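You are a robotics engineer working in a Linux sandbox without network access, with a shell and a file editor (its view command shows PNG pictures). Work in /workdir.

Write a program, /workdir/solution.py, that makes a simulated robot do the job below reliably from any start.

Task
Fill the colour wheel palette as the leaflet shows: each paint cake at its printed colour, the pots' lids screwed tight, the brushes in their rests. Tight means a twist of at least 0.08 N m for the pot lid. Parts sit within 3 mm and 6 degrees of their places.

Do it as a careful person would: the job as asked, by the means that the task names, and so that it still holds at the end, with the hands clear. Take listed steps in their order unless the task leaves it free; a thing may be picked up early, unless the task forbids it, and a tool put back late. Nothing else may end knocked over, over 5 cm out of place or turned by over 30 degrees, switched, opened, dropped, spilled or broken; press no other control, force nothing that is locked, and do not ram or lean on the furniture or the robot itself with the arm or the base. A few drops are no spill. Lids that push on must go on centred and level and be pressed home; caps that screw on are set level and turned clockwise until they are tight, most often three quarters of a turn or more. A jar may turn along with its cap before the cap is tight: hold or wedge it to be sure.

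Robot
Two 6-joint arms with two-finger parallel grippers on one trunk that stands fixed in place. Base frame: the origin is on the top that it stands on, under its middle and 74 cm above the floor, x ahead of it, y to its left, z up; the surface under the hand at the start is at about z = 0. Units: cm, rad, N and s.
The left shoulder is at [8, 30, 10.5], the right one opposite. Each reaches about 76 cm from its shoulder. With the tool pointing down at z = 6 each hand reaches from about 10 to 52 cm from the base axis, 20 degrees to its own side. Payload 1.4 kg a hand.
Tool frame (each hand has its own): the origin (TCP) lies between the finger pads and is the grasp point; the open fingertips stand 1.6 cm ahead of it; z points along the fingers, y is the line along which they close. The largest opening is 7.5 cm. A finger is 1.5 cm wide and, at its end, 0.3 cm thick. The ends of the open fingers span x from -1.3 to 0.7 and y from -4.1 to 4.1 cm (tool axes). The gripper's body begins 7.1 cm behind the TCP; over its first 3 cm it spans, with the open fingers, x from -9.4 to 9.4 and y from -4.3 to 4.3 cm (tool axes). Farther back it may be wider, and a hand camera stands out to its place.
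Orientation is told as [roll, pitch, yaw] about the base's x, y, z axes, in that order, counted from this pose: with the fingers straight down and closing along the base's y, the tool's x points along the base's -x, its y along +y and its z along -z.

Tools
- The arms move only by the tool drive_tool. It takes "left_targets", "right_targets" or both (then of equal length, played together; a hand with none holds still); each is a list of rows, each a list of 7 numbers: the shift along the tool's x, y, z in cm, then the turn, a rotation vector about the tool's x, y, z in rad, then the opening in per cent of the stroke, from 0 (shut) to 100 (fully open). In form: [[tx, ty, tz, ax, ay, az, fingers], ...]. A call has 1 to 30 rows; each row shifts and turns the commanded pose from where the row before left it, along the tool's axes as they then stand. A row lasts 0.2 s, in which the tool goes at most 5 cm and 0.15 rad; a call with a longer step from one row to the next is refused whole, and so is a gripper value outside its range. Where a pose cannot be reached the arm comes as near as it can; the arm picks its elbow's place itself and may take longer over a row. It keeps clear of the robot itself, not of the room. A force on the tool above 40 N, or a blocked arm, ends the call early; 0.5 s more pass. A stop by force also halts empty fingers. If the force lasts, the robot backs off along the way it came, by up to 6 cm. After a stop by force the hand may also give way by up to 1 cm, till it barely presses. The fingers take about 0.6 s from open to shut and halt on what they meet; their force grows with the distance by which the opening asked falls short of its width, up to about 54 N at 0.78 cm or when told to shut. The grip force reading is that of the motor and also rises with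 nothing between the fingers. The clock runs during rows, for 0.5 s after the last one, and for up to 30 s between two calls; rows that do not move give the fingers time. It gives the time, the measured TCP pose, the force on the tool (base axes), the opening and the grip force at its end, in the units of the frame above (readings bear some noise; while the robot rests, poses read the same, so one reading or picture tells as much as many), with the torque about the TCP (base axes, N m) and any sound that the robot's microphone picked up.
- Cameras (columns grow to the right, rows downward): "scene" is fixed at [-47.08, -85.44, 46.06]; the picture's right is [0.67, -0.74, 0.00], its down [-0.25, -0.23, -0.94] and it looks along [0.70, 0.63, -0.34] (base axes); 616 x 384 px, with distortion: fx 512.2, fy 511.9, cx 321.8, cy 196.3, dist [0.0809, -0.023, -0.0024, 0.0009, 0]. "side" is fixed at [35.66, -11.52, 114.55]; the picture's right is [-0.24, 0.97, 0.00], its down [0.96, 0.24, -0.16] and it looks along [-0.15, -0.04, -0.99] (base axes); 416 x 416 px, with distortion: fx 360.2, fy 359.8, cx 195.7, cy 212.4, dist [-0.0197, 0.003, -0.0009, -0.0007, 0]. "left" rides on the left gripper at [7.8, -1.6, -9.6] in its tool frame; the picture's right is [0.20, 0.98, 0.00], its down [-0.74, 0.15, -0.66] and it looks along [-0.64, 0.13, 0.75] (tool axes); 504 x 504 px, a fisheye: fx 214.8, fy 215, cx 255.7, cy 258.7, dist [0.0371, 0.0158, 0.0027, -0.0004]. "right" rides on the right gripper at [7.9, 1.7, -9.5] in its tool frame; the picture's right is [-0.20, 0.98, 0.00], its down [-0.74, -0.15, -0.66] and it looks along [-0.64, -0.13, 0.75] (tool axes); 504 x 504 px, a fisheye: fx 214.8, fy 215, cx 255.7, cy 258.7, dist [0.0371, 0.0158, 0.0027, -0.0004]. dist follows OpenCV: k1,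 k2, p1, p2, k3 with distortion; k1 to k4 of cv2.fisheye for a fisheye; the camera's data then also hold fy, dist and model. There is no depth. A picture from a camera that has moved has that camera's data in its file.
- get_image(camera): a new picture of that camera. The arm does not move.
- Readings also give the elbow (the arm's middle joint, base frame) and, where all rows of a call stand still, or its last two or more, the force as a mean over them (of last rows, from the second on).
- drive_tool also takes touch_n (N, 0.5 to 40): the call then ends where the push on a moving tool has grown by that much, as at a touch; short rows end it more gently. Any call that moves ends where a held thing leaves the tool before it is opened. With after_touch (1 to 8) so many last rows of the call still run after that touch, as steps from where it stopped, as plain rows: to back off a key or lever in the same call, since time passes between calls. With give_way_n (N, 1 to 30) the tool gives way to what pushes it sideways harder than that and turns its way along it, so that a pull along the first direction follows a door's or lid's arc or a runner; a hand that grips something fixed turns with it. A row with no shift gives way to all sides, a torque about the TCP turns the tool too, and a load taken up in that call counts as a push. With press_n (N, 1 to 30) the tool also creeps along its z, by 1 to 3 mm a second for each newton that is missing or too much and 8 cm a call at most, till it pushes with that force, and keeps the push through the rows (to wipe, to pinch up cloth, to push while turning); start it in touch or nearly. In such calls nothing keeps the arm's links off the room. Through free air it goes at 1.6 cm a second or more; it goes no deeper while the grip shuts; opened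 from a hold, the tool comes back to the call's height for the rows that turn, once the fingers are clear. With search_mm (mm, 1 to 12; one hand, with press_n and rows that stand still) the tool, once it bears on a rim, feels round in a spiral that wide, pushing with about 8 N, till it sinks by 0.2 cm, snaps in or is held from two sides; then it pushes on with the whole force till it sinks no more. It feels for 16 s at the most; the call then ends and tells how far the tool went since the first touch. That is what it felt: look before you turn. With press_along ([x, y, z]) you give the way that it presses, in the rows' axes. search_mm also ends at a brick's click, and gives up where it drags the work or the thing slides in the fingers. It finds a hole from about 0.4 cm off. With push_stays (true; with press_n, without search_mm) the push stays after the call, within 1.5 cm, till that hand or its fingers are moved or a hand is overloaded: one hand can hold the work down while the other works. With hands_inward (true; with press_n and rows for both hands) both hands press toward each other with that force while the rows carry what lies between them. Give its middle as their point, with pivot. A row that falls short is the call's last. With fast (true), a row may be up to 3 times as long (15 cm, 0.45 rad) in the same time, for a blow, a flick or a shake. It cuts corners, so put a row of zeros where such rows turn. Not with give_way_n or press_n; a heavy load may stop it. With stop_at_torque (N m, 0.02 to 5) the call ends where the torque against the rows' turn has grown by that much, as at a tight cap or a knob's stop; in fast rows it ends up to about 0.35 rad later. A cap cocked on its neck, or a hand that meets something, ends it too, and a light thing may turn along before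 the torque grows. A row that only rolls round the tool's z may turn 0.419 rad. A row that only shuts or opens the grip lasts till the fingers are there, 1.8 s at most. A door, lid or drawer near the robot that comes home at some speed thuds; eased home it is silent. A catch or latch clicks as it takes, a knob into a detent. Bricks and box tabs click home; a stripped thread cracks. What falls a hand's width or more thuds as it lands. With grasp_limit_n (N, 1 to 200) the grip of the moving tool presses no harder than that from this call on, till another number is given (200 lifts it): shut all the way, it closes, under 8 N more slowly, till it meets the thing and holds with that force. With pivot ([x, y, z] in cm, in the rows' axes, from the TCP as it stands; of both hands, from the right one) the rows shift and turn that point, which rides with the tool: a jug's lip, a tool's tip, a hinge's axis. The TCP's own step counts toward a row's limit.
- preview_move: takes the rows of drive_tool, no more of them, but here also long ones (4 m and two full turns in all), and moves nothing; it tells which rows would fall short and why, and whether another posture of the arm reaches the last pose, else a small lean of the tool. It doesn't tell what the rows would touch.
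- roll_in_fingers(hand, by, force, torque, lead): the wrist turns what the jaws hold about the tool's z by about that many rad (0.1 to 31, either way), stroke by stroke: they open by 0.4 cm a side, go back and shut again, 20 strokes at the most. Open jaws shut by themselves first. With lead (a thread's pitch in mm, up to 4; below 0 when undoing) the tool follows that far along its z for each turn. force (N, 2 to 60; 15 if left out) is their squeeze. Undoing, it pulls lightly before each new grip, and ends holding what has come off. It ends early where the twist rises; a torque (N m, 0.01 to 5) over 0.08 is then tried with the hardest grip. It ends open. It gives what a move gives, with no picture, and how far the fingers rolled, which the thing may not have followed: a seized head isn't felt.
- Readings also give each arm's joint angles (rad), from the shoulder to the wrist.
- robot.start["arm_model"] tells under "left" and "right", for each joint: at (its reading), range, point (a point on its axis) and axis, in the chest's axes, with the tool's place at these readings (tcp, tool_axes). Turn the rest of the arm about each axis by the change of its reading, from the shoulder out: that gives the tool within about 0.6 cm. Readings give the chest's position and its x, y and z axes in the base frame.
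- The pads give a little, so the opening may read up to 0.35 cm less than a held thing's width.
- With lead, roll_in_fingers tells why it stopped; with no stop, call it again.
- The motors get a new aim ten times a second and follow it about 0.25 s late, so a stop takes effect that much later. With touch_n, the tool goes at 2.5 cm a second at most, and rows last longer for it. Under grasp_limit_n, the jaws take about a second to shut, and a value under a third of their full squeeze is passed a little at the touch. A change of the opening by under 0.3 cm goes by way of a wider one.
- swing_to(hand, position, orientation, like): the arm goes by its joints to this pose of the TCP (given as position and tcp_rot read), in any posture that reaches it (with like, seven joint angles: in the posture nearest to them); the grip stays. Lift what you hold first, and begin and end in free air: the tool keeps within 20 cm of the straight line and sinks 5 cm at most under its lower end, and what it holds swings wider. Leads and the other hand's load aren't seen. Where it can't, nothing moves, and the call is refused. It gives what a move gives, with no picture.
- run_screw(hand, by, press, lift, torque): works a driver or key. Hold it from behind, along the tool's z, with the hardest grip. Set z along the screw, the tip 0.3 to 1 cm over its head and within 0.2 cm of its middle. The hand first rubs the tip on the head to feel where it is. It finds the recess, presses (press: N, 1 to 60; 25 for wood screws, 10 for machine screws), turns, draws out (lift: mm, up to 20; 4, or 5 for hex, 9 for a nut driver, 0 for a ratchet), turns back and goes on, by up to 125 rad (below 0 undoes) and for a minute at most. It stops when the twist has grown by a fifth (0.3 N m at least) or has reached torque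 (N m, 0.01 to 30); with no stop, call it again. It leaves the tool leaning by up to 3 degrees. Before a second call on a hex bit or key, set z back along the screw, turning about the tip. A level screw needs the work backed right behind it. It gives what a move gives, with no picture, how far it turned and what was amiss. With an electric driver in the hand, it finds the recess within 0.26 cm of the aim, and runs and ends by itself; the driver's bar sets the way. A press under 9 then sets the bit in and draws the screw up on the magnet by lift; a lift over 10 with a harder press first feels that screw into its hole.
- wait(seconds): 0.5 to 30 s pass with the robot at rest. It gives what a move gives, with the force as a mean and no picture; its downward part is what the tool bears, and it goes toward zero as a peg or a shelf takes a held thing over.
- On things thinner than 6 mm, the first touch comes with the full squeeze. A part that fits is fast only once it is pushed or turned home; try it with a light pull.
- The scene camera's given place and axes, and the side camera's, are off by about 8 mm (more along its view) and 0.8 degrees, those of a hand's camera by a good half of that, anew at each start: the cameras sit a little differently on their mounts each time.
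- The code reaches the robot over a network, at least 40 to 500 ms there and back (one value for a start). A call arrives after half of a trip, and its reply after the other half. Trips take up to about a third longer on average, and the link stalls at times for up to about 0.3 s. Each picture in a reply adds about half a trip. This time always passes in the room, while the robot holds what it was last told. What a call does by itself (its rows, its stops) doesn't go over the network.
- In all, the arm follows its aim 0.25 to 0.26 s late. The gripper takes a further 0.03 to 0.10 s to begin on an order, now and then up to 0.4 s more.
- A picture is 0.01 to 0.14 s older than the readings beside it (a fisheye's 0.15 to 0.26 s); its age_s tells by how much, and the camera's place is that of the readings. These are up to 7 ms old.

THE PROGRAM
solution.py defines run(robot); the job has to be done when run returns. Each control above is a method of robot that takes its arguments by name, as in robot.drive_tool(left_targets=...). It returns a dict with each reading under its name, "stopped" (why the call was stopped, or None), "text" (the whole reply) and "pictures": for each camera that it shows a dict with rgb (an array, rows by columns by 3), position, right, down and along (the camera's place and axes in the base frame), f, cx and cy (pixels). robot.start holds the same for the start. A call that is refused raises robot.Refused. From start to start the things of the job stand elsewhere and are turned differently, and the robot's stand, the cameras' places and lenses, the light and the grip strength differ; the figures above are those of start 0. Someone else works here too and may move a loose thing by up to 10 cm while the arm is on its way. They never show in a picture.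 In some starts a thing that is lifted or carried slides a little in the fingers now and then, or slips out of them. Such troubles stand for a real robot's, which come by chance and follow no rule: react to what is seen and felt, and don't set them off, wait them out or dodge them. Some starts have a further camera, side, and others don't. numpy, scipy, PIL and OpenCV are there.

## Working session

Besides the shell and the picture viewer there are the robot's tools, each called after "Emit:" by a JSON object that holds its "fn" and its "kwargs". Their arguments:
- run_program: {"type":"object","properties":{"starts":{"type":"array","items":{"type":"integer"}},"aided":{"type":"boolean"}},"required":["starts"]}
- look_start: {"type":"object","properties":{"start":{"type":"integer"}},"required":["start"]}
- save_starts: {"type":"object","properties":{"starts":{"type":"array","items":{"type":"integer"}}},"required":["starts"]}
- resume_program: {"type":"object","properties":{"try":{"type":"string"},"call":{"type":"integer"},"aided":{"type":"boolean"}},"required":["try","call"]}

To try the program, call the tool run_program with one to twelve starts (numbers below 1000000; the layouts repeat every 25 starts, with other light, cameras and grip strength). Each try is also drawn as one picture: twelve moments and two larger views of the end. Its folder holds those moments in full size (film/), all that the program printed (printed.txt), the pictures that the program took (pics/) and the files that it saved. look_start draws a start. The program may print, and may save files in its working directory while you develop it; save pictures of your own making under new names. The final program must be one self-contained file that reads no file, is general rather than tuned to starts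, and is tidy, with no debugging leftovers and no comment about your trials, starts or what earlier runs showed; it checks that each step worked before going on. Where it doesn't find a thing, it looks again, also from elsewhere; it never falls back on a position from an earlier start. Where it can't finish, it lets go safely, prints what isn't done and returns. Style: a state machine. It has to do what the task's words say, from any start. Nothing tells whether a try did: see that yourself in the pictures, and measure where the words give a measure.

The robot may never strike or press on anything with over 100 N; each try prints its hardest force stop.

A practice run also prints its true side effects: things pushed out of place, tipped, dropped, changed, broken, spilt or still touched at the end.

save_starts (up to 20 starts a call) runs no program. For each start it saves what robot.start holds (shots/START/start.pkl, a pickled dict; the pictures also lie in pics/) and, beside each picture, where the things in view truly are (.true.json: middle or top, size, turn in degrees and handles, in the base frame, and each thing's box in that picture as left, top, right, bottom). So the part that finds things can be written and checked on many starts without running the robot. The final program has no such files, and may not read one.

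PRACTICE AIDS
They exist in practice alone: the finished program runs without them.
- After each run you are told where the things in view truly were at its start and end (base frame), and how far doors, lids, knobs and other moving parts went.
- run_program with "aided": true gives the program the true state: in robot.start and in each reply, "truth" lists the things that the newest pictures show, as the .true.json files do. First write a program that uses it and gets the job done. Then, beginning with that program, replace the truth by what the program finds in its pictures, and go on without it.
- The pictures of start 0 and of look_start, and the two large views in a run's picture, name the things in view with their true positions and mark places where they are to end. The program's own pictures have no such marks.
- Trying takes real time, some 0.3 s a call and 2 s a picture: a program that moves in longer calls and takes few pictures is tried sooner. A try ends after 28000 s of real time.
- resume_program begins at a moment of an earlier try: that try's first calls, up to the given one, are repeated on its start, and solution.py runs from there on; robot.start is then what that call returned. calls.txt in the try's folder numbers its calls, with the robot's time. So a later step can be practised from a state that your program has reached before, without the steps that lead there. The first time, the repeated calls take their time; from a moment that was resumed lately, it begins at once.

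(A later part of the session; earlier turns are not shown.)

```bash
cd /workdir; cat src/m_job.py
```

```text
# ------------------------------------------------------------------ the job

GRIP_FORCE = 20.0
MOST_SETBACKS = 8


class Job:
    """A state machine: each state does one step, checks it and gives the next state."""

    def __init__(self, robot):
        self.robot = robot
        self.arms = {side: Arm(robot, side) for side in SIDES}
        self.outlooks = {side: outlooks(side) for side in SIDES}
        self.scene = Scene()
        self.arm = self.arms["right"]
        self.views, self.sightings, self.moves = [], [], []
        self.part = self.spot = self.move = self.palette = self.points = self.unseen = None
        self.looks = 0

    def run(self):
        state = self.find_palette
        while state is not None:
            try:
                state = state()
            except (Setback, self.robot.Refused) as trouble:
                print("%s: %s" % (self.part.name if self.part else "looking round", trouble))
                if self.part is None:
                    raise
                self.part.setbacks += 1
                state = self.recover if self.part.setbacks < MOST_SETBACKS + 3 else None

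    # -- helpers

    def other(self, arm):
        return next(other for other in self.arms.values() if other is not arm)

    def obstacles(self, arm, without=None, more=()):
        """What the arm has to keep clear of; an arm that is not at work is taken as parked."""
        other = self.other(arm)
        joints = other.joints if arm is self.arm else self.parking(other)
        return Solids(self.scene.furniture() + self.scene.things(without) + other.body().solids(joints) + list(more))

    def parking(self, arm):
        outward = -SIDES[arm.side]
        postures = np.array([solve_joints(pose(about(2, swing) @ (17.0, 0, 14.0), about(2, swing) @ TOOL_DOWN))
                             for swing in outward * np.array([1.0, 0.7, 0.4, 0.1, -0.2, -0.5])])
        gaps = arm.body().clearance(postures, Solids(self.scene.furniture()[len(FIXTURES):]))
        return postures[np.argmax(np.minimum(gaps, 1.5))]

    def use(self, arm):
        """Put an arm to work, with the other one parked."""
        if arm is not self.arm:
            self.go(self.parking(self.arm))
            self.arm = arm

    def go(self, joints):
        self.arm.travel(joints, self.obstacles(self.arm))

    def look_from(self, arm, joints):
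        self.use(arm)
        arm.open_to(FULL_OPENING)
        self.go(joints)
        return arm.look()

    def clear_outlooks(self, arm):
        joints = self.outlooks[arm.side]
        return joints[Body(arm.linkage, FULL_OPENING).clearance(joints, self.obstacles(arm, more=[LOW_THINGS])) > 1.8]

    def arm_solids(self):
        other = self.other(self.arm)
        return other.body().solids(other.joints) + self.arm.body().solids(self.arm.joints)[:len(Body.UPPER)]

    def observe(self, view):
        """Note the loose parts in a picture, and which bits of the table it shows well."""
        self.scene.observe(view, self.arm_solids())
        hiding = Solids(self.scene.furniture() + self.arm_solids())
        shown = view.shows(self.points, 0.8) & ~hiding.hide(view.eye, self.points)
        self.unseen[shown] *= np.interp(grain(view.eye, self.points[shown]), (0.1, 0.15, 0.2), (0.02, 0.1, 1.0))

    def see_palette(self, view, load=()):
        """The palette's pose as this very picture shows it."""
        def blockers(place):
            return Solids(self.scene.seated(palette=place) + self.scene.furniture()[:len(FIXTURES)] + list(load))

        fit = follow_palette(view, self.scene.palette, blockers(self.scene.palette))
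        if fit is None:
            raise Setback("the palette is not to be made out")
        if norm(between(self.scene.palette, fit.place)[:3]) > 0.5:
            fit = fit_shape(view, PALETTE, fit.place, PALETTE_SLACK, blockers(fit.place), 3.0)
        self.scene.palette = level(fit.place, 0.0)
        return fit.place

    # -- states: getting to know the table

    def find_palette(self):
        for radius, pitch in ((24.0, 0.2), (19.0, 0.05), (25.0, 0.45)):
            for swing in (0.5, 0.15, 0.85, -0.3):
                tool = pose(about(2, swing) @ (radius, 0, 15.0), about(2, swing) @ about(1, -pitch) @ TOOL_DOWN)
                self.views.append(self.look_from(self.arm, solve_joints(tool)))
                fit = search_palette(self.views[-1])
                if fit is not None:
                    self.scene.palette = level(fit.place, 0.0)
                    return self.calibrate
        raise Setback("the palette is nowhere to be seen")

    def calibrate(self):
        """Learn one arm's errors from pictures of the palette in several postures."""
        arm = self.arms["left" if self.sightings else "right"]
        joints = self.clear_outlooks(arm)
        points = carry(self.scene.palette, PALETTE.lines[::12, 0])
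        seen = (sharpness(arm.linkage, joints, points) < 0.2).mean(1)
        joints = joints[np.argsort(-seen)[:min(150, max(30, (seen > 0.6).sum()))]]
        tried, fits = [], []
        while len(fits) < 5:
            if len(tried) > 14:
                raise Setback("the %s camera does not make out the palette" % arm.side)
            apart = norm((joints[:, None] - np.array(tried or [arm.joints])) * (1, 1, 1, 1, 1, 0.4)).min(1)
            tried.append(joints[np.argmax(apart * bool(tried) - 0.25 * abs(joints - arm.joints).max(1))])
            self.views.append(self.look_from(arm, tried[-1]))
            fit = follow_palette(self.views[-1], self.scene.palette)
            if fit is not None:
                fits.append((self.views[-1], fit.place))
        self.sightings += [Sighting(view, place) for view, place in fits]
        arm.linkage.lens = find_lens([view for view, _ in fits], arm.linkage.lens)
        linkages = {side: arm.linkage for side, arm in self.arms.items()}
        _, self.scene.palette = explain(linkages, self.sightings, self.scene.palette, self.moves)
        for view in self.views:
            view.aim(linkages[view.side])
        return self.find_leaflet if arm.side == "right" else self.take_stock

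    def find_leaflet(self):
        """Find the leaflet, which the arms must not touch."""
        for farthest in (4.0, 14.0, 14.0, 14.0):
            self.scene.leaflet = search_leaflet(self.views, self.scene.palette, farthest)
            if self.scene.leaflet is not None:
                break
            joints = self.clear_outlooks(self.arm)
            points = carry(behind_palette(self.scene.palette) @ flat(0, 5.0), LEAFLET.lines[::6, 0]) * (1, 1, 0.3)
            seen = (sharpness(self.arm.linkage, joints, points) < 0.35).mean(1)
            fresh = np.min([norm(joints - view.joints) for view in self.views], 0) > 0.5
            self.views.append(self.look_from(self.arm, joints[np.argmax(seen * fresh)]))
        return self.calibrate

    def take_stock(self):
        self.points = self.scene.table_points()
        self.unseen = np.exp(-(norm(self.points - self.scene.palette[:3, 3]) / 40.0) ** 2)
        self.unseen[carry(inv(self.scene.wall()), self.points)[:, 1] < -84] *= 0.02
        for view in self.views:
            self.observe(view)
        return self.choose_part

    def search(self):
        """Take one more look at the table, where least has been seen of it."""
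        self.looks += 1
        choices = []
        for arm in self.arms.values():
            joints = self.clear_outlooks(arm)
            seen = np.interp(sharpness(arm.linkage, joints, self.points), (0.1, 0.15, 0.18), (1.0, 0.7, 0.0))
            gains = seen @ self.unseen / (3 + abs(joints - arm.joints).max(1)) * (1.0 if arm is self.arm else 0.4)
            choices.append((gains.max(), arm, joints[gains.argmax()], seen[gains.argmax()]))
        _, arm, joints, seen = max(choices, key=lambda choice: choice[0])
        self.unseen *= 1 - 0.6 * seen
        self.observe(self.look_from(arm, joints))
        return self.choose_part

    def miss_near(self, point):
        """Something is not where it was: the table round there has to be looked over again."""
        self.unseen = np.maximum(self.unseen, 3 * np.exp(-(norm(self.points - point) / 13.0) ** 2))
        self.looks = min(self.looks, 12)

    # -- states: one part after another

    def choose_part(self):
        due = [part for part in self.scene.parts if not part.seated and part.setbacks < MOST_SETBACKS]
        found = self.scene.whereabouts()
        if any(part not in found for part in due) and self.looks < 24:
            return self.search
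        due = [part for part in due if part in found and (part.under is None or part.under.seated)]
        if not due:
            return self.finish
        self.part = due[0]
        twins = [found[part] for part in found if part.name == self.part.name]
        plans = [(plan_move(self.scene, [Hand(arm, spot.kind, self.obstacles(arm, spot)) for arm in self.arms.values()],
                            self.part, spot, self.arm), spot) for spot in twins]
        self.move, self.spot = min(plans, key=lambda plan: plan[0].cost)
        if self.move.cost == np.inf:
            self.part.setbacks += 2
            raise Setback("no hand can take it to its place")
        return self.reach

    def reach(self):
        """Hover over the part and see exactly where it lies."""
        arm, move, spot = self.move.arm, self.move, self.spot
        self.use(arm)
        arm.open_to(move.width + PICK_ROOM)
        self.go(arm.linkage.joints(shifted(move.source @ move.grip, hover_for_pick(spot.kind) * UP)))
        view = arm.look()
        self.observe(view)
        blockers = Solids(self.scene.things(spot)[len(BRUSH_STAND.solids) * (spot.kind is BRUSH):])
        turned = spot.place @ spot.kind.turns
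        fit = refit(view, spot.kind, turned[norm((turned - move.source)[:, :3, :3]).sum(1).argmin()], blockers)
        found = self.scene.whereabouts()
        if spot not in self.scene.spots or fit.share < 0.55:
            self.scene.spots = [other for other in self.scene.spots if other is not spot]
            self.miss_near(spot.middle)
            raise Setback("it is no longer where it was seen")
        if all(found[part] is not spot for part in found if part.name == self.part.name):
            return self.choose_part
        if norm(between(move.source, fit.place) * (1, 1, 1, 0, 0, 5)) > 1.5:
            return self.choose_part
        move.source = fit.place
        return self.grasp

    def grasp(self):
        arm, move, kind = self.arm, self.move, self.spot.kind
        tool = move.source @ move.grip
        above = arm.linkage.joints(shifted(tool, (hover_for_pick(kind) - 0.6) * UP))
        if arm.linkage.room(above) < 0:
            raise Setback("it is out of reach")
        arm.creep([above] + arm.line(above, (0.6 - hover_for_pick(kind)) * UP))
        arm.settle(tool @ Arm.TIPS, Arm.TIPS, 0.13, tries=3)
        arm.shut(GRIP_FORCE)
        arm.kind, arm.width, arm.hold = kind, move.width, inv(move.grip)
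        arm.hold[[0, 2], 3] = (inv(arm.tool) @ move.source)[[0, 2], 3]
        self.scene.spots.remove(self.spot)
        self.scene.cleared.append(self.spot.middle)
        if arm.holds():
            arm.rise(hover_for_pick(kind) - 0.6)
        if not arm.holds():
            raise Setback("the fingers did not get hold of it")
        return self.carry

    def carry(self):
        arm, move = self.arm, self.move
        goal = self.scene.palette @ self.part.seat @ move.turn if move.final else move.goal
        self.go(arm.linkage.joints(shifted(goal @ inv(arm.hold), hover_for_put(arm.kind) * UP)))
        if not arm.holds():
            raise Setback("it slipped out of the fingers")
        return self.align if move.final else self.set_down

    def see_load(self, view):
        """See how the part sits in the fingers."""
        arm = self.arm
        frame = flat(0, 0, 0, self.move.way)
        slack = np.r_[abs(frame[:3, :3] @ (0.3, 0.04, 0.15)), abs(frame[:3, :3] @ (0.004, 0.06, 0.004))]
        fit = fit_shape(view, arm.kind.shape, view.tool @ arm.hold, slack, None, 5.0)
        if fit.share < 0.7:
            starts = spread_round(view.tool @ arm.hold @ frame, x=(1.2, 0.2), z=(0.9, 0.3), pitch=(0.45, 0.15))
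            fit = max(fit, best_fit(view, arm.kind.shape, starts @ inv(frame), 2 * slack), key=lambda f: f.share)
        if fit.share < 0.45:
            raise Setback("it is not to be made out between the fingers")
        arm.hold = inv(view.tool) @ fit.place
        return fit.place

    def align(self):
        """Bring the part just over its place, by pictures that show both."""
        arm, kind = self.arm, self.arm.kind
        for attempt in range(5):
            view = arm.look()
            place = self.see_load(view)
            self.palette = self.see_palette(view, kind.shape.solids_at(place))
            over = shifted(self.palette @ self.part.seat @ self.move.turn, (kind.rim + 0.25) * UP)
            joints = arm.linkage.joints(over @ inv(arm.hold))
            if arm.linkage.room(joints) < 0.02:
                raise Setback("its place is out of reach")
            over = shifted(over, -self.sinking(joints, 0.28)[1] * (1, 1, 0))
            off = between(over, place)
            if norm(off[:2]) > 2.0:
                return self.carry
            if norm(off[:2]) < 0.06 + 0.015 * attempt and abs(off[2]) < 0.16 and abs(off[5]) * kind.twist < 0.05:
                break
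            if abs(off[2]) > 0.3 or norm(off[3:]) > 0.06:
                arm.creep([joints])
            arm.settle(over, arm.hold, 0.045, kind.twist)
        return self.insert

    def sinking(self, joints, depth):
        """Joints for lowering the held part by the shoulder alone, and the shift that the part makes."""
        linkage, shoulder = self.arm.linkage, np.eye(6)[1]
        rate = ((linkage.tool(joints + 0.01 * shoulder) - linkage.tool(joints)) @ self.arm.hold)[:3, 3] / 0.01
        return joints - shoulder * depth / rate[2], -rate * depth / rate[2]

    def insert(self):
        """Let the part down into its place, and feel whether it went in."""
        arm, kind = self.arm, self.arm.kind
        seat = self.palette @ self.part.seat

        def height():
            return (inv(seat) @ arm.tool @ arm.hold)[2, 3]

        entered, shift = self.sinking(arm.joints, height() - kind.rim + 0.3)
        rest = (seat - arm.tool @ arm.hold)[:3, 3] - shift - 0.08 * UP
        arm.creep([entered, entered] + arm.line(entered, rest), 0.35, False)
        if height() > 0.5 * kind.rim:
            arm.rise(1.0)
            raise Setback("it did not go into its place")
        return self.screw if kind is LID else self.release

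    def let_go(self):
        arm = self.arm
        kind, arm.kind = arm.kind, None
        arm.open_to(arm.opening + PUT_ROOM + 0.15)
        arm.drive(arm.still(2))
        arm.rise(hover_for_pick(kind))

    def release(self):
        self.let_go()
        return self.check

    def set_down(self):
        """Put the part on a free place of the table."""
        arm, kind = self.arm, self.arm.kind
        place = self.see_load(arm.look())
        goal = level(place, kind.floor)
        above = arm.linkage.joints(shifted(goal @ inv(arm.hold), 0.8 * UP))
        if arm.linkage.room(above) < 0:
            above = arm.joints
        drop = carry(arm.linkage.tool(above) @ arm.hold, kind.hull)[:, 2].min() + 0.15
        arm.creep([above] + arm.line(above, -drop * UP), 0.6, False)
        self.spot.place = level(arm.tool @ arm.hold, kind.floor)
        self.scene.spots.append(self.spot)
        self.let_go()
        return self.choose_part

    def check(self):
        """See that the part sits in its place."""
        part, view = self.part, self.arm.look()
        seat = self.see_palette(view, part.kind.shape.solids_at(self.palette @ part.seat)) @ part.seat @ self.move.turn
        blockers = Solids(self.scene.seated())
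        fit = fit_shape(view, part.kind.shape, seat, [0.3, 0.3, 0.15, 0.05, 0.05, 0.1 * (not part.kind.round) + 0.001],
                        blockers, 5.0)
        off = between(seat, fit.place)
        self.verdict = (fit.share, fit.count, off)
        part.seated = True
        for lid in self.scene.parts:
            if lid.under is part:
                lid.seat[:2, 3] = (part.seat @ self.move.turn @ pose(off[:3]))[:2, 3]
        return self.choose_part

    def screw(self):
        return self.release

    def recover(self):
        arm = self.arm
        if arm.holds():
            return self.carry
        if arm.kind is not None:
            self.miss_near(arm.tool[:3, 3])
            arm.kind = None
            arm.open_to(FULL_OPENING)
        arm.rise(2.0)
        return self.choose_part

    def finish(self):
        self.part = None
        self.go(self.parking(self.arm))
        undone = [part.name for part in self.scene.parts if not part.seated]
        print("not done: " + ", ".join(undone) if undone else "the palette is filled")
        return None


def run(robot):
    Job(robot).run()
```

```bash
cd /workdir; cat src/d_vision.py src/h_finding.py
```

```text
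# ------------------------------------------------------------------ pictures

class View:
    """A picture of a hand's camera, with the poses of the camera and the tool."""

    def __init__(self, picture, side, linkage, joints, opening):
        self.side, self.joints, self.opening = side, joints, opening
        self.aim(linkage)
        self.focal = np.array([picture["f"], picture["fy"]], float)
        self.middle = np.array([picture["cx"], picture["cy"]], float)
        self.dist = np.asarray(picture["dist"], float)
        self.rgb = cv2.GaussianBlur(np.asarray(picture["rgb"], np.float32), (0, 0), 0.7)

    def aim(self, linkage):
        self.tool = linkage.tool(self.joints)
        self.camera = self.tool @ linkage.mount

    @property
    def eye(self):
        return self.camera[:3, 3]

    def pixels(self, points):
        local = (points - self.eye) @ self.camera[:3, :3]
        off = np.hypot(local[..., 0], local[..., 1]) + 1e-9
        angle = np.minimum(np.arctan2(off, local[..., 2]), 1.6)
        bent = angle * np.polyval(np.r_[self.dist[::-1], 1.0], angle ** 2)
        return self.middle + self.focal * local[..., :2] * (bent / off)[..., None]

    def colours(self, pixels):
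        listed = np.asarray(pixels, np.float32).reshape(-1, 2)
        padded = np.resize(listed, (math.ceil(len(listed) / 512) or 1, 512, 2))
        found = cv2.remap(self.rgb, padded, None, cv2.INTER_CUBIC)
        return np.maximum(found.reshape(-1, 3)[:len(listed)], 0).reshape(pixels.shape[:-1] + (3,))

    def framed(self, points):
        return in_frame(self.camera, points)

    def shows(self, points, margin=0.15):
        """Which points lie in the picture and not behind the hand."""
        into_tool = inv(self.tool)
        return self.framed(points) & past_hand(carry(into_tool, self.eye), carry(into_tool, points),
                                               self.opening, margin)


def in_frame(camera, points):
    return unit(points - camera[:3, 3]) @ camera[:3, 2] > math.cos(1.05)


def past_hand(eye, points, opening, margin):
    """Which points the hand leaves in sight; all is given in the tool's frame."""
    rays, inner = points - eye, opening / 2 - margin
    shown = np.ones(points.shape[:-1], bool)
    for axis, level in ((0, FINGER_FRONT + margin), (1, inner), (1, -inner)):
        share = (level - eye[axis]) / np.where(rays[..., axis] == 0, 1e-9, rays[..., axis])
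        x, y, z = np.moveaxis(eye + rays * share[..., None], -1, 0)
        finger = ((x < FINGER_FRONT + margin + 0.01) & (z < FINGER_END + margin)
                  & (x > np.interp(z, *FINGER_BACK) - margin) & (abs(y) > inner - 0.01)
                  & (abs(y) < inner + np.interp(z, *FINGER_THICK) + 2 * margin))
        body = (axis == 0) & (z < -4.0) & (abs(y) < 8.5)
        shown &= ~((finger | body) & (share > 0) & (share < 1))
    return shown


class Fit:
    """A pose found in a picture, with the share and number of its edges that the picture bears out."""

    def __init__(self, place, share=0.0, count=0, spread=None):
        self.place, self.share, self.count = place, share, count
        self.spread = np.full(6, np.inf) if spread is None else spread


def edge_candidates(view, points, along, inward, reach, bright):
    """Steps in colour across each model edge: their distances and strengths, and the lines' normals."""
    pixels = view.pixels(points)
    tangent = unit(view.pixels(points + 0.02 * along) - pixels)
    normal = tangent[:, ::-1] * (1, -1)
    normal *= np.where(((view.pixels(points + 0.02 * inward) - pixels) * normal).sum(1) < 0, -1, 1)[:, None]
    offsets = np.arange(-reach - 1, reach + 3.1, 0.5)
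    line = pixels[:, None] + offsets[:, None] * normal[:, None]
    colour = sum(view.colours(line + s * tangent[:, None]) for s in (-1.2, 0, 1.2)) / 3
    change = (colour[:, 2:] - colour[:, :-2]) / (colour[:, 1:-1].mean(2, keepdims=True) / 2
                                                 + colour.mean((1, 2), keepdims=True) / 2 + 20)
    level = change.mean(2)
    step = level if bright else np.hypot(level, 1.2 * norm(change - level[..., None]))
    before, here, after = step[:, :-6], step[:, 1:-5], step[:, 2:-4]
    peak = (here > before) & (here >= after) & (here > (0.012 if bright else 0.018))
    distance = offsets[2:-6] + 0.25 * (before - after) / np.minimum(before - 2 * here + after, -1e-6)
    strength = peak * np.minimum(here / (0.06 if bright else 0.12), 1.0)
    if not bright:
        own = unit(np.median(colour[:, -4:], axis=(0, 1)) + 10)
        strength *= 0.25 + 0.75 * np.exp(-(norm(unit(colour[:, 6:-2] + 10) - own) / 0.2) ** 2)
    return pixels, normal, np.where(peak, distance, 0.0), strength


def fit_shape(view, shape, start, slack, blockers=None, reach=6.0, prior=None, margin=0.15):
    """Move a shape from its start till its edges lie on those of the picture.

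    slack tells how far it may well be off the prior pose, along and about its own axes.
    """
    prior = start if prior is None else prior
    stiffness = np.diag(1.0 / np.square(slack))
    place, scales = start, [reach * 0.6 ** k for k in range(6) if reach * 0.6 ** k > 2.2] + [2.0, 2.0]
    for scale in scales:
        rows = shape.edges(carry(inv(place), view.eye))
        points = carry(place, rows[:, 0])
        shown = view.shows(points, margin) if margin is not None else view.framed(points)
        if blockers is not None:
            shown &= ~blockers.hide(view.eye, points)
        if shown.sum() < 10:
            return Fit(start)
        rows, points = rows[shown], points[shown]
        pixels, normal, distance, strength = edge_candidates(
            view, points, rows[:, 1] @ place[:3, :3].T, rows[:, 2] @ place[:3, :3].T,
            math.ceil(scale), shape.bright)
        slope = np.stack([((view.pixels(points + 0.01 * axis) - pixels) * normal).sum(1) / 0.01
                          for axis in place[:3, :3].T], 1)
        jacobian = np.c_[slope, np.cross(rows[:, 0], slope)]
        astray, step = between(prior, place), np.zeros(6)
        for width in scale * np.array([0.7, 0.55, 0.45, 0.4]):
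            left = distance - (jacobian @ step)[:, None]
            liking = strength * np.exp(-0.5 * (left / width) ** 2)
            best = liking.argmax(1), np.arange(len(left))
            left, liking = left.T[best], liking.T[best]
            weighted = jacobian.T * liking / width ** 2
            hessian = weighted @ jacobian + stiffness
            step += np.linalg.solve(hessian, weighted @ left - stiffness @ (astray + step))
        place = nudged(place, step)
    good = (abs(left) < 0.9) & (liking > 0.05)
    return Fit(place, good.mean(), int(good.sum()), np.sqrt(np.diag(np.linalg.inv(hessian))))


def edge_steps(view, shape, starts, blockers=None, margin=0.15):
    """For many like poses: the step in colour across each edge, whether it shows, and its pixel."""
    middle = starts[len(starts) // 2]
    rows = shape.edges(carry(inv(middle), view.eye))
    if blockers is not None:
        rows = rows[~blockers.hide(view.eye, carry(middle, rows[:, 0]))]
    rows = rows[::max(1, len(rows) // 200)]
    points = carry(starts, rows[:, 0])
    pixels = view.pixels(points)
    normal = unit(view.pixels(carry(starts, rows[:, 0] + 0.02 * rows[:, 1])) - pixels)[..., ::-1] * (1, -1)
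    inward = view.pixels(carry(starts, rows[:, 0] + 0.02 * rows[:, 2])) - pixels
    normal *= np.sign((inward * normal).sum(-1))[..., None]
    inside, outside = view.colours(pixels + 1.3 * normal), view.colours(pixels - 1.3 * normal)
    change = (inside - outside) / ((inside + outside).mean(-1, keepdims=True) / 2 + 20)
    step = np.clip((change.mean(-1) if shape.bright else norm(change) / 2) / 0.15, -0.5, 1)
    return step, view.shows(points, margin) if margin is not None else view.framed(points), pixels


def likeliest(view, shape, starts, blockers=None, keep=3, margin=0.15):
    """Of many like poses, those few that lay a shape's edges on the strongest steps in colour."""
    step, shown, pixels = edge_steps(view, shape, starts, blockers, margin)
    score = (step * shown).sum(1) / (shown.sum(1) + 0.2 * shown.shape[1] + 1)
    chosen = []
    for k in np.argsort(-score):
        if all(norm(pixels[k] - pixels[j]).sum() > 3 * shown.shape[1] for j in chosen):
            chosen.append(k)
            if len(chosen) == keep:
                break
    return starts[chosen]


def spread_round(place, **ranges):
    """Poses on a grid about a pose: x, y, z, yaw and so on, each as (farthest, step) in its axes."""
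    axes = []
    for name in ("x", "y", "z", "roll", "pitch", "yaw"):
        farthest, step = ranges.get(name, (0, 1))
        axes.append(step * np.arange(-round(farthest / step), round(farthest / step) + 1))
    grid = np.array(list(itertools.product(*axes)), float)
    return place @ pose(grid[:, :3], turn(grid[:, 3:]))



# ------------------------------------------------------------------ finding the palette and the leaflet

class Overhead:
    """A picture redrawn as from above, for things at one height."""

    STEP = 0.2

    def __init__(self, view, height, coarsest=0.3):
        steps = np.arange(-50, 50, self.STEP)
        rough = view.eye * (1, 1, 0) + np.stack(np.meshgrid(steps[::10], steps[::10], [height]), -1)[:, :, 0]
        seen = rough[self.usable(view, rough, coarsest)]
        low, high = (seen.min(0) - 3, seen.max(0) + 3) if len(seen) else (view.eye - 6, view.eye + 6)
        axes = [np.arange(low[k], high[k], self.STEP) for k in (0, 1)]
        self.points = np.stack(np.meshgrid(*axes, [height]), -1)[:, :, 0]
        self.shown = self.usable(view, self.points, coarsest)
        self.rgb = cv2.remap(view.rgb, view.pixels(self.points).astype(np.float32), None, cv2.INTER_LINEAR)

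    @staticmethod
    def usable(view, points, coarsest):
        return view.shows(points) & (grain(view.eye, points) < coarsest)

    def offsets(self, reach):
        """A square of offsets as complex numbers, to draw a pattern on."""
        steps = self.STEP * np.arange(-round(reach / self.STEP), round(reach / self.STEP) + 1)
        return steps + 1j * steps[:, None]

    @staticmethod
    def match(field, pattern):
        """The mean of a complex field times a pattern, round each point."""
        pattern = pattern / abs(pattern).sum()
        (a, b), (c, d) = [[cv2.filter2D(part.astype(np.float32), -1, piece.astype(np.float32))
                           for piece in (pattern.real, pattern.imag)] for part in (field.real, field.imag)]
        return a - d + 1j * (b + c)

    def peaks(self, score, least, apart, most):
        size = 2 * round(apart / self.STEP) + 1
        score = np.where(self.shown, score, 0).astype(np.float32)
        found = np.argwhere((score >= cv2.dilate(score, np.ones((size, size)))) & (score > least))
        return sorted(map(tuple, found), key=lambda at: -score[at])[:most]


def grain(eye, points):
    """The cm of table that a pixel covers."""
    rays = points - eye
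    far = norm(rays)
    return far / 215 / np.sqrt(np.maximum(-rays[..., 2] / far, 1e-3))


def best_fit(view, shape, starts, slack, blockers=None, reach=6.0, keep=3):
    fits = [fit_shape(view, shape, start, slack, blockers, reach)
            for start in likeliest(view, shape, starts, blockers, keep)]
    return max(fits, key=lambda fit: fit.share * fit.count / (fit.count + 10))


PALETTE_SLACK = [2.0, 2.0, 1.0, 0.06, 0.06, 0.08]


def is_palette(fit):
    return fit.share > 0.58 and fit.count > 120


def search_palette(view, blockers=None):
    """Find the palette anywhere in a picture, by the hues that go round its wheel."""
    above = Overhead(view, BOARD_TOP)
    hue = above.rgb @ np.exp(2j * math.pi * np.arange(3) / 3) / (above.rgb.sum(-1) + 30) * above.shown
    offsets = above.offsets(4.6)
    score = above.match(hue, np.conj(offsets) / (abs(offsets) + 1e-6) * (abs(abs(offsets) - 3.85) < 0.7))
    for at in above.peaks(abs(score), 0.05, 4.0, 2):
        wheel = flat(*above.points[at][:2], 0.0, -np.angle(score[at]) - 0.1)
        starts = spread_round(wheel, x=(1.2, 0.3), y=(1.2, 0.3), yaw=(0.3, 0.025)) @ flat(*-WHEEL)
        fit = best_fit(view, PALETTE, starts, PALETTE_SLACK, blockers, 9.0)
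        if is_palette(fit):
            return fit
    return None


def follow_palette(view, place, blockers=None):
    """Find the palette near where it was, or else anywhere in the picture."""
    fit = fit_shape(view, PALETTE, place, PALETTE_SLACK, blockers, 6.0)
    if fit.share < 0.72:
        starts = spread_round(place, x=(2.4, 0.3), y=(2.4, 0.3), yaw=(0.06, 0.03))
        fit = max(fit, best_fit(view, PALETTE, starts, PALETTE_SLACK, blockers, 9.0), key=lambda f: f.share)
    return fit if is_palette(fit) else search_palette(view, blockers)


def behind_palette(palette):
    """The middle of the palette's far edge, with y pointing away from the robot."""
    away = flat(0, 0, 0, 0.0 if palette[:2, 1] @ palette[:2, 3] > 0 else math.pi)
    return palette @ away @ flat(0, BOARD_HALF[1])


def search_leaflet(views, palette, farthest):
    """Find the leaflet that stands behind the palette; all pictures have their say."""
    place = behind_palette(palette) @ flat(0, 5.0)
    for ranges in (dict(x=(12, 6), y=(farthest, 0.25), yaw=(0.14, 0.02)), dict(x=(24, 0.25)),
                   dict(x=(0.6, 0.2), y=(0.6, 0.2), yaw=(0.03, 0.01))):
        starts = spread_round(place, **ranges)
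        steps, shown = np.concatenate([edge_steps(view, LEAFLET, starts)[:2] for view in views], -1)
        score = (steps * shown).sum(1) / (shown.sum(1) + 60)
        place = starts[score.argmax()]
    return place if score.max() > 0.55 else None
```

```bash
cd /workdir; cat src/i_parts.py src/j_scene.py src/k_plans.py
```

```text
# ------------------------------------------------------------------ finding the parts

def edge_field(above):
    """The direction of the edges in an overhead picture, as doubled angles, at most 1 long."""
    level = np.log(above.rgb + 15)
    across, along = [cv2.Sobel(level, cv2.CV_32F, 1 - k, k) / 8 for k in (0, 1)]
    field = ((across + 1j * along) ** 2).sum(-1)
    return field / (cv2.dilate(abs(field), np.ones((3, 3))) + 0.001) * above.shown


def outline_guesses(view, kind, floor):
    """Poses at which a picture shows the outline of a part's top."""
    above = Overhead(view, floor + kind.height, 0.22)
    lines = kind.shape.lines[kind.shape.lines[:, 0, 2] > kind.height - 0.1]
    points, normals = lines[:, 0] @ (1, 1j, 0), lines[:, 2] @ (1, 1j, 0)
    field, offsets = edge_field(above), above.offsets(abs(points).max() + 0.4)
    yaws = np.radians(np.arange(0, 180, 12)) if kind is SPONGE else np.zeros(1)
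    scores = []
    for spin in np.exp(1j * yaws):
        near = np.exp(-(abs(offsets[..., None] - spin * points) / 0.16) ** 2)
        scores.append(above.match(field, (near * np.conj(spin * normals) ** 2).sum(-1)).real)
    best = np.argmax(scores, 0)
    return [flat(*above.points[at][:2], floor, yaws[best[at]]) for at in above.peaks(np.max(scores, 0), 0.35, 1.5, 30)]


def brush_guesses(view, height):
    """Poses at which a picture shows a dark green bar."""
    above = Overhead(view, height, 0.22)
    red, green, blue = np.moveaxis(np.log(above.rgb + 12), -1, 0)
    field = np.clip(green - 0.75 * red - 0.25 * blue, -0.2, 0.3) * above.shown
    offsets, yaws, scores = above.offsets(6.5), np.radians(np.arange(0, 180, 5)), []
    for spin in np.exp(-1j * yaws):
        along, across = abs((offsets * spin).real), abs((offsets * spin).imag)
        sides = [above.match(field, (along < 6) * ((across < 0.35) * 1.0 - (abs((offsets * spin).imag - s) < 0.35))).real
                 for s in (1.15, -1.15)]
        scores.append(np.minimum(*sides))
    best = np.argmax(scores, 0)
    return [flat(*above.points[at][:2], height, yaws[best[at]]) for at in above.peaks(np.max(scores, 0), 0.03, 1.4, 6)]


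def refit(view, kind, place, blockers, rough=False):
    """Fit a part that rests at about the given pose."""
    if kind is BRUSH:
        starts = spread_round(place, x=(4.0, 0.25), yaw=(0.05, 0.025)) if rough else place[None]
        ends = [starts, starts @ flat(0, 0, 0, math.pi)][:1 + rough]
        return max([best_fit(view, kind.shape, s, [1.0, 0.25, 0.15, 0.001, 0.01, 0.08], blockers, 4.0, 1) for s in ends],
                   key=lambda fit: fit.share + bristle_sign(view, fit.place))
    starts = spread_round(place, yaw=(0.8, 0.1)) if rough and kind is POT else place[None]
    return best_fit(view, kind.shape, starts, [0.5, 0.5, 0.1, 0.01, 0.01, 0.001 if kind.round else 0.2], blockers, 4.0, 1)


def bristle_sign(view, place):
    """How much less green a brush is at its ferrule than at the like place of its other end."""
    points = carry(place, np.outer(np.linspace(5.6, 8.0, 7), (1, 0, 0)) * np.array([1, -1])[:, None, None])
    red, green, _ = np.moveaxis(np.log(view.colours(view.pixels(points)) + 12), -1, 0)
    tint = np.where(view.shows(points), green - red, 0.08).mean(1)
    return tint[1] - tint[0]


def colour_of(view, kind, place, blockers):
    """A part's colour against that of the table round it: brightness, red over green, blue over green."""
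    if kind is BRUSH:
        face = np.outer(np.linspace(-6, 4.5, 22), (1, 0, 0))
    else:
        radii, height = ((1.9, 2.05), 3.6) if kind is POT else ((0.4, 0.8, 1.15), kind.height)
        face = np.concatenate([outline(r, r, r)[0] for r in radii]) + height * UP
    aside = np.array([5.5, 7.0] if kind is BRUSH else [2.0, 3.0, 4.5]) + kind.width / 2
    ground = np.concatenate([outline(r, r, r, 0.8)[0] for r in aside]) + place[:3, 3] * (1, 1, 0)
    ground = view.colours(view.pixels(ground[view.shows(ground, 0.4) & ~blockers.hide(view.eye, ground, 0.3)])) + 8
    wood = (ground[:, 0] > 1.08 * ground[:, 1]) & (ground[:, 1] > 1.05 * ground[:, 2])
    face = carry(place, face)
    face = view.colours(view.pixels(face[view.shows(face)])) + 8
    if len(face) < 8 or wood.sum() < max(8, 0.35 * len(wood)):
        return None
    red, green, blue = np.log(np.median(face, 0) / np.median(ground[wood], 0))
    return np.array([(red + green + blue) / 3, red - green, blue - green])


class Spot:
    """A loose part that was seen somewhere."""

    def __init__(self, kind, place, colour, coarse):
        self.kind, self.place, self.colour, self.coarse = kind, place, colour, coarse
        self.weight, self.trust = coarse ** -2, 1.0

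    @property
    def middle(self):
        return carry(self.place, self.kind.middle)

    def solids(self):
        return self.kind.shape.solids_at(self.place)

    def unlike(self, name):
        return norm((self.colour - self.kind.colours[name]) / (0.2 if self.kind is CAKE else 0.3, 0.075, 0.075))

    def merge(self, other):
        if other.coarse < 1.4 * self.coarse:
            self.place, self.coarse = other.place, other.coarse
        self.colour = np.average([self.colour, other.colour], 0, [self.weight, other.weight])
        self.weight, self.trust = self.weight + other.weight, min(self.trust + 1, 2.5)


def detect(view, blockers):
    """All parts that a picture shows standing on the table."""
    guesses = [(kind, place) for kind in (CAKE, LID, POT, DISH, SPONGE) for place in outline_guesses(view, kind, 0.0)]
    guesses += [(BRUSH, place) for place in brush_guesses(view, STAND_HEIGHT)]
    found, spots = [], []
    for kind, place in guesses:
        middle = carry(place, kind.middle)[None]
        colour = colour_of(view, kind, place, blockers)
        if colour is None or blockers.gap(middle)[0] < 1.0 or blockers.hide(view.eye, middle + 0.8 * UP)[0]:
            continue
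        spot = Spot(kind, place, colour, grain(view.eye, middle[0]))
        if min(map(spot.unlike, kind.colours)) < 3.6:
            fit = refit(view, kind, place, blockers, True)
            if fit.share > 0.64 and fit.count > 30:
                spot.place = fit.place
                found.append((fit.share + 0.2 * (kind is POT), spot))
    for _, spot in sorted(found, key=lambda item: -item[0]):
        taken = Solids([item for other in spots for item in other.solids()])
        top = spot.place[:3, 3] + spot.kind.height * UP
        if taken.gap(spot.middle[None])[0] > 0.8 and not taken.hide(view.eye, top[None], -0.2)[0]:
            spots.append(spot)
    return spots


# ------------------------------------------------------------------ what is known of the table

class Scene:
    """The palette, the leaflet and the parts, where they were last seen."""

    def __init__(self):
        self.palette = self.leaflet = self.stand = None
        self.parts, self.spots, self.cleared = kit(), [], []

    def furniture(self):
        items = list(FIXTURES)
        if self.palette is not None:
            items += PALETTE.solids_at(self.palette)
            if self.leaflet is None:
                for aside in (-14.0, 14.0):
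                    items += LEAFLET.solids_at(behind_palette(self.palette) @ flat(aside, 1.0))
            else:
                items += LEAFLET.solids_at(self.leaflet)
            items.append((self.wall() @ flat(0, 10.0), 150.0, 10.0, 0.0, 0.0, 150.0))
        return items

    def wall(self):
        return behind_palette(self.palette) @ flat(0, 22.0) if self.leaflet is None else self.leaflet @ flat(0, 20.0)

    def seated(self, without=None, palette=None):
        palette = self.palette if palette is None else palette
        return [item for part in self.parts if part.seated and part is not without
                for item in part.kind.shape.solids_at(palette @ part.seat)]

    def things(self, without=None):
        items = [] if self.stand is None else BRUSH_STAND.solids_at(self.stand)
        return items + self.seated(without) + [item for s in self.spots if s is not without for item in s.solids()]

    def observe(self, view, arms=()):
        """Bring the list of loose parts up to date with a picture."""
        fixed = self.furniture() + self.seated() + list(arms)
        found = detect(view, Solids(fixed))
        for old in list(self.spots):
            near = [new for new in found if Solids(old.solids()).gap(new.middle[None])[0] < 0.4]
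            same = [new for new in near if new.kind is old.kind and norm(new.colour - old.colour) < 0.6]
            top = old.place[:3, 3] + old.kind.height * UP + np.r_[np.eye(3), -np.eye(3)] * (1.5, 1.5, 0)
            others = Solids(fixed + [item for s in self.spots if s is not old for item in s.solids()])
            if same:
                old.merge(same[0])
                found.remove(same[0])
            elif view.shows(top, 0.4).all() and not others.hide(view.eye, top, 0.5).any():
                old.trust -= np.interp(grain(view.eye, old.middle), (0.1, 0.17), (1.3, 0.0))
            elif near:
                old.trust -= 0.5
        self.spots = [spot for spot in self.spots if spot.trust > 0] + found
        for a, b in itertools.combinations([s.place for s in self.spots if s.kind is BRUSH], 2):
            if abs(norm(a[:3, 3] - b[:3, 3]) - STAND_SPACING) < 0.8:
                self.stand = flat(*(a + b)[:2, 3] / 2, 0.0, yaw_of(a))

    def whereabouts(self):
        """Which spot each loose part most likely is."""
        parts = [part for part in self.parts if not part.seated]
        costs = np.array([[spot.unlike(part.name) - 0.3 * spot.trust - 0.01 * k if spot.kind is part.kind else 9.0
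                           for k, spot in enumerate(self.spots)] for part in parts]).reshape(len(parts), len(self.spots))
        pairs = zip(*linear_sum_assignment(np.minimum(costs, 3.0)))
        return {parts[i]: self.spots[j] for i, j in pairs if costs[i, j] < 3.0}

    def table_points(self, step=4.0):
        """Points of the table at which a part may lie."""
        points = np.stack(np.meshgrid(np.arange(-24, 86, step), np.arange(-100, 60, step), [1.0]), -1).reshape(-1, 3)
        reach = np.minimum(*[norm(points - Linkage(side).foot[:3, 3]) for side in SIDES])
        before_wall = carry(inv(self.wall()), points)[:, 1] < 0
        return points[(reach < 78) & before_wall & (Solids(self.furniture()).gap(points) > 0.6)]


# ------------------------------------------------------------------ choosing how to take and put a part

PITCHES = np.radians((0, 10, 20, 30, 38, 45, 50, -10, -20, -30))
PICK_ROOM, PUT_ROOM = 1.3, 0.7


def hover_for_pick(kind):
    return max(kind.height, 0.5) - kind.tips + 2.0


def hover_for_put(kind):
    return kind.rim + 1.0


def posture_costs(linkage, tools, hover, opening, solids):
    """How awkward each tool pose is: it has to be in reach and clear, also when raised to hover."""
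    joints = np.array([linkage.joints(shifted(tools, rise * UP)) for rise in (0.3, hover)])
    room = linkage.room(joints).min(0)
    costs, able = np.full(room.shape, np.inf), room > 0.07
    body = Body(linkage, opening)
    gaps = body.gaps(joints[:, able], solids).min(0)
    gaps = np.where(body.radii > 1.3, gaps / 2 - 0.05, gaps)
    awkward = np.log1p(np.exp((0.7 - gaps) / 0.25).sum(-1) / 4) + 0.06 / room[able]
    costs[able] = np.where(gaps.min(-1) > 0.15, awkward + np.square(joints[0, able]) @ (0, 0, 0, 0, 0.6, 0.06), np.inf)
    return costs


class Hand:
    """The ways in which one arm can hold a kind of part, among the given obstacles."""

    def __init__(self, arm, kind, solids):
        self.arm, self.kind, self.solids = arm, kind, solids
        ways = list(itertools.product(PITCHES, kind.ways))
        self.grips = np.array([kind.grip(*way) for way in ways])
        self.pitches, self.ways = np.array(ways).T
        self.widths = np.where(abs(np.sin(self.ways)) > 0.5, 2 * kind.hull[:, 0].max(), kind.width)

    def costs(self, place, hover, room):
        """For each grip and each turn of the part, what it costs to hold it at a place."""
        tools = place @ self.kind.turns @ self.grips[:, None]
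        costs = np.zeros(tools.shape[:2])
        for width in set(self.widths):
            rows = self.widths == width
            costs[rows] = posture_costs(self.arm.linkage, tools[rows], hover, width + room, self.solids)
        return costs + (1.2 * self.pitches ** 2 + 0.3 * (self.widths - self.kind.width))[:, None]

    def pick_costs(self, place):
        return self.costs(place, hover_for_pick(self.kind), PICK_ROOM)

    def put_costs(self, place):
        return self.costs(place, hover_for_put(self.kind), PUT_ROOM)

    def seat_costs(self, palette, part):
        """As put_costs, but the camera has to see the palette, and a lid has to turn on from there."""
        place = palette @ part.seat
        costs = self.put_costs(place) + 2.0 * self.pitches[:, None] ** 2
        cameras = place @ self.kind.turns @ self.grips[:, None] @ self.arm.linkage.mount
        points = carry(inv(cameras), carry(palette, PALETTE.lines[::20, 0]))
        seen = ((unit(points)[..., 2] > 0.5) & (unit(points)[..., 1] < 0.3)).mean(-1)
        costs += 0.25 / (seen + 0.01)
        if self.kind is LID:
            costs = np.mean([np.roll(costs, k, 1) for k in range(7)], 0) + 20 * self.pitches[:, None] ** 2
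        return costs


class Move:
    """One arm takes a part from a place and puts it at another; both are turned to suit the grip."""

    def __init__(self, hand, source, pick_costs, goal, put_costs, final):
        totals = pick_costs.min(1) + put_costs.min(1)
        k = totals.argmin()
        self.arm, self.grip, self.width, self.way = hand.arm, hand.grips[k], hand.widths[k], hand.ways[k]
        self.source = source @ hand.kind.turns[pick_costs[k].argmin()]
        self.turn = hand.kind.turns[put_costs[k].argmin()]
        self.goal, self.final, self.cost = goal @ self.turn, final, totals[k]


def free_places(scene, spot, near, count):
    """Places on the table, well clear of everything, where a part may be set down for a while."""
    known = [s.middle for s in scene.spots] + [Linkage(side).foot[:3, 3] for side in SIDES]
    known += list(carry(scene.palette, outline(*BOARD_HALF, 0.1, 8.0)[0])) + scene.cleared
    hull = cv2.convexHull(np.array(known, np.float32)[:, :2].copy())
    points = np.array([p for p in scene.table_points(2.0) if cv2.pointPolygonTest(hull, tuple(p[:2]), False) > 0])
    yaws = np.radians((0, 45, 90, 135) if spot.kind is BRUSH else (0,))
    places = np.concatenate([pose(points * (1, 1, 0) + spot.kind.floor * UP, about(2, yaw_of(spot.place) + yaw))
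                             for yaw in yaws])
    gaps = Solids(scene.furniture() + scene.things(spot)).gap(carry(places, spot.kind.hull)).min(1)
    liking = np.minimum(gaps, 3.5) - 0.08 * np.mean([norm(places[:, :3, 3] - point) for point in near], 0)
    chosen = []
    for k in np.argsort(-liking):
        if gaps[k] > 1.8 and all(norm((places[k] - other)[:3] * (3, 3, 0, 1)).sum() > 4.5 for other in chosen):
            chosen.append(places[k])
            if len(chosen) == count:
                break
    return chosen


def plan_move(scene, hands, part, spot, working):
    """The next move for a part: straight to its place, or first to where it is better taken from."""
    picks = [hand.pick_costs(spot.place) + 0.15 * (hand.arm is not working) for hand in hands]
    seats = [hand.seat_costs(scene.palette, part) for hand in hands]
    seat = scene.palette @ part.seat
    moves = [Move(hand, spot.place, pick, seat, put, True) for hand, pick, put in zip(hands, picks, seats)]
    bounds = min(pick.min() for pick in picks) + min(put.min() for put in seats) + 3.5
    if min(move.cost for move in moves) > bounds:
        takers = [hand.arm.linkage.base[:3, 3] for hand, costs in zip(hands * 2, picks + seats) if costs.min() < np.inf]
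        for place in free_places(scene, spot, takers + [spot.middle], 16):
            onward = min(Move(hand, place, hand.pick_costs(place), seat, put, True).cost
                         for hand, put in zip(hands, seats) if put.min() < np.inf)
            for hand, pick in zip(hands, picks):
                if pick.min() < np.inf and onward < np.inf:
                    moves.append(Move(hand, spot.place, pick, place, hand.put_costs(place), False))
                    moves[-1].cost += onward + 0.5
    return min(moves, key=lambda move: move.cost)
```

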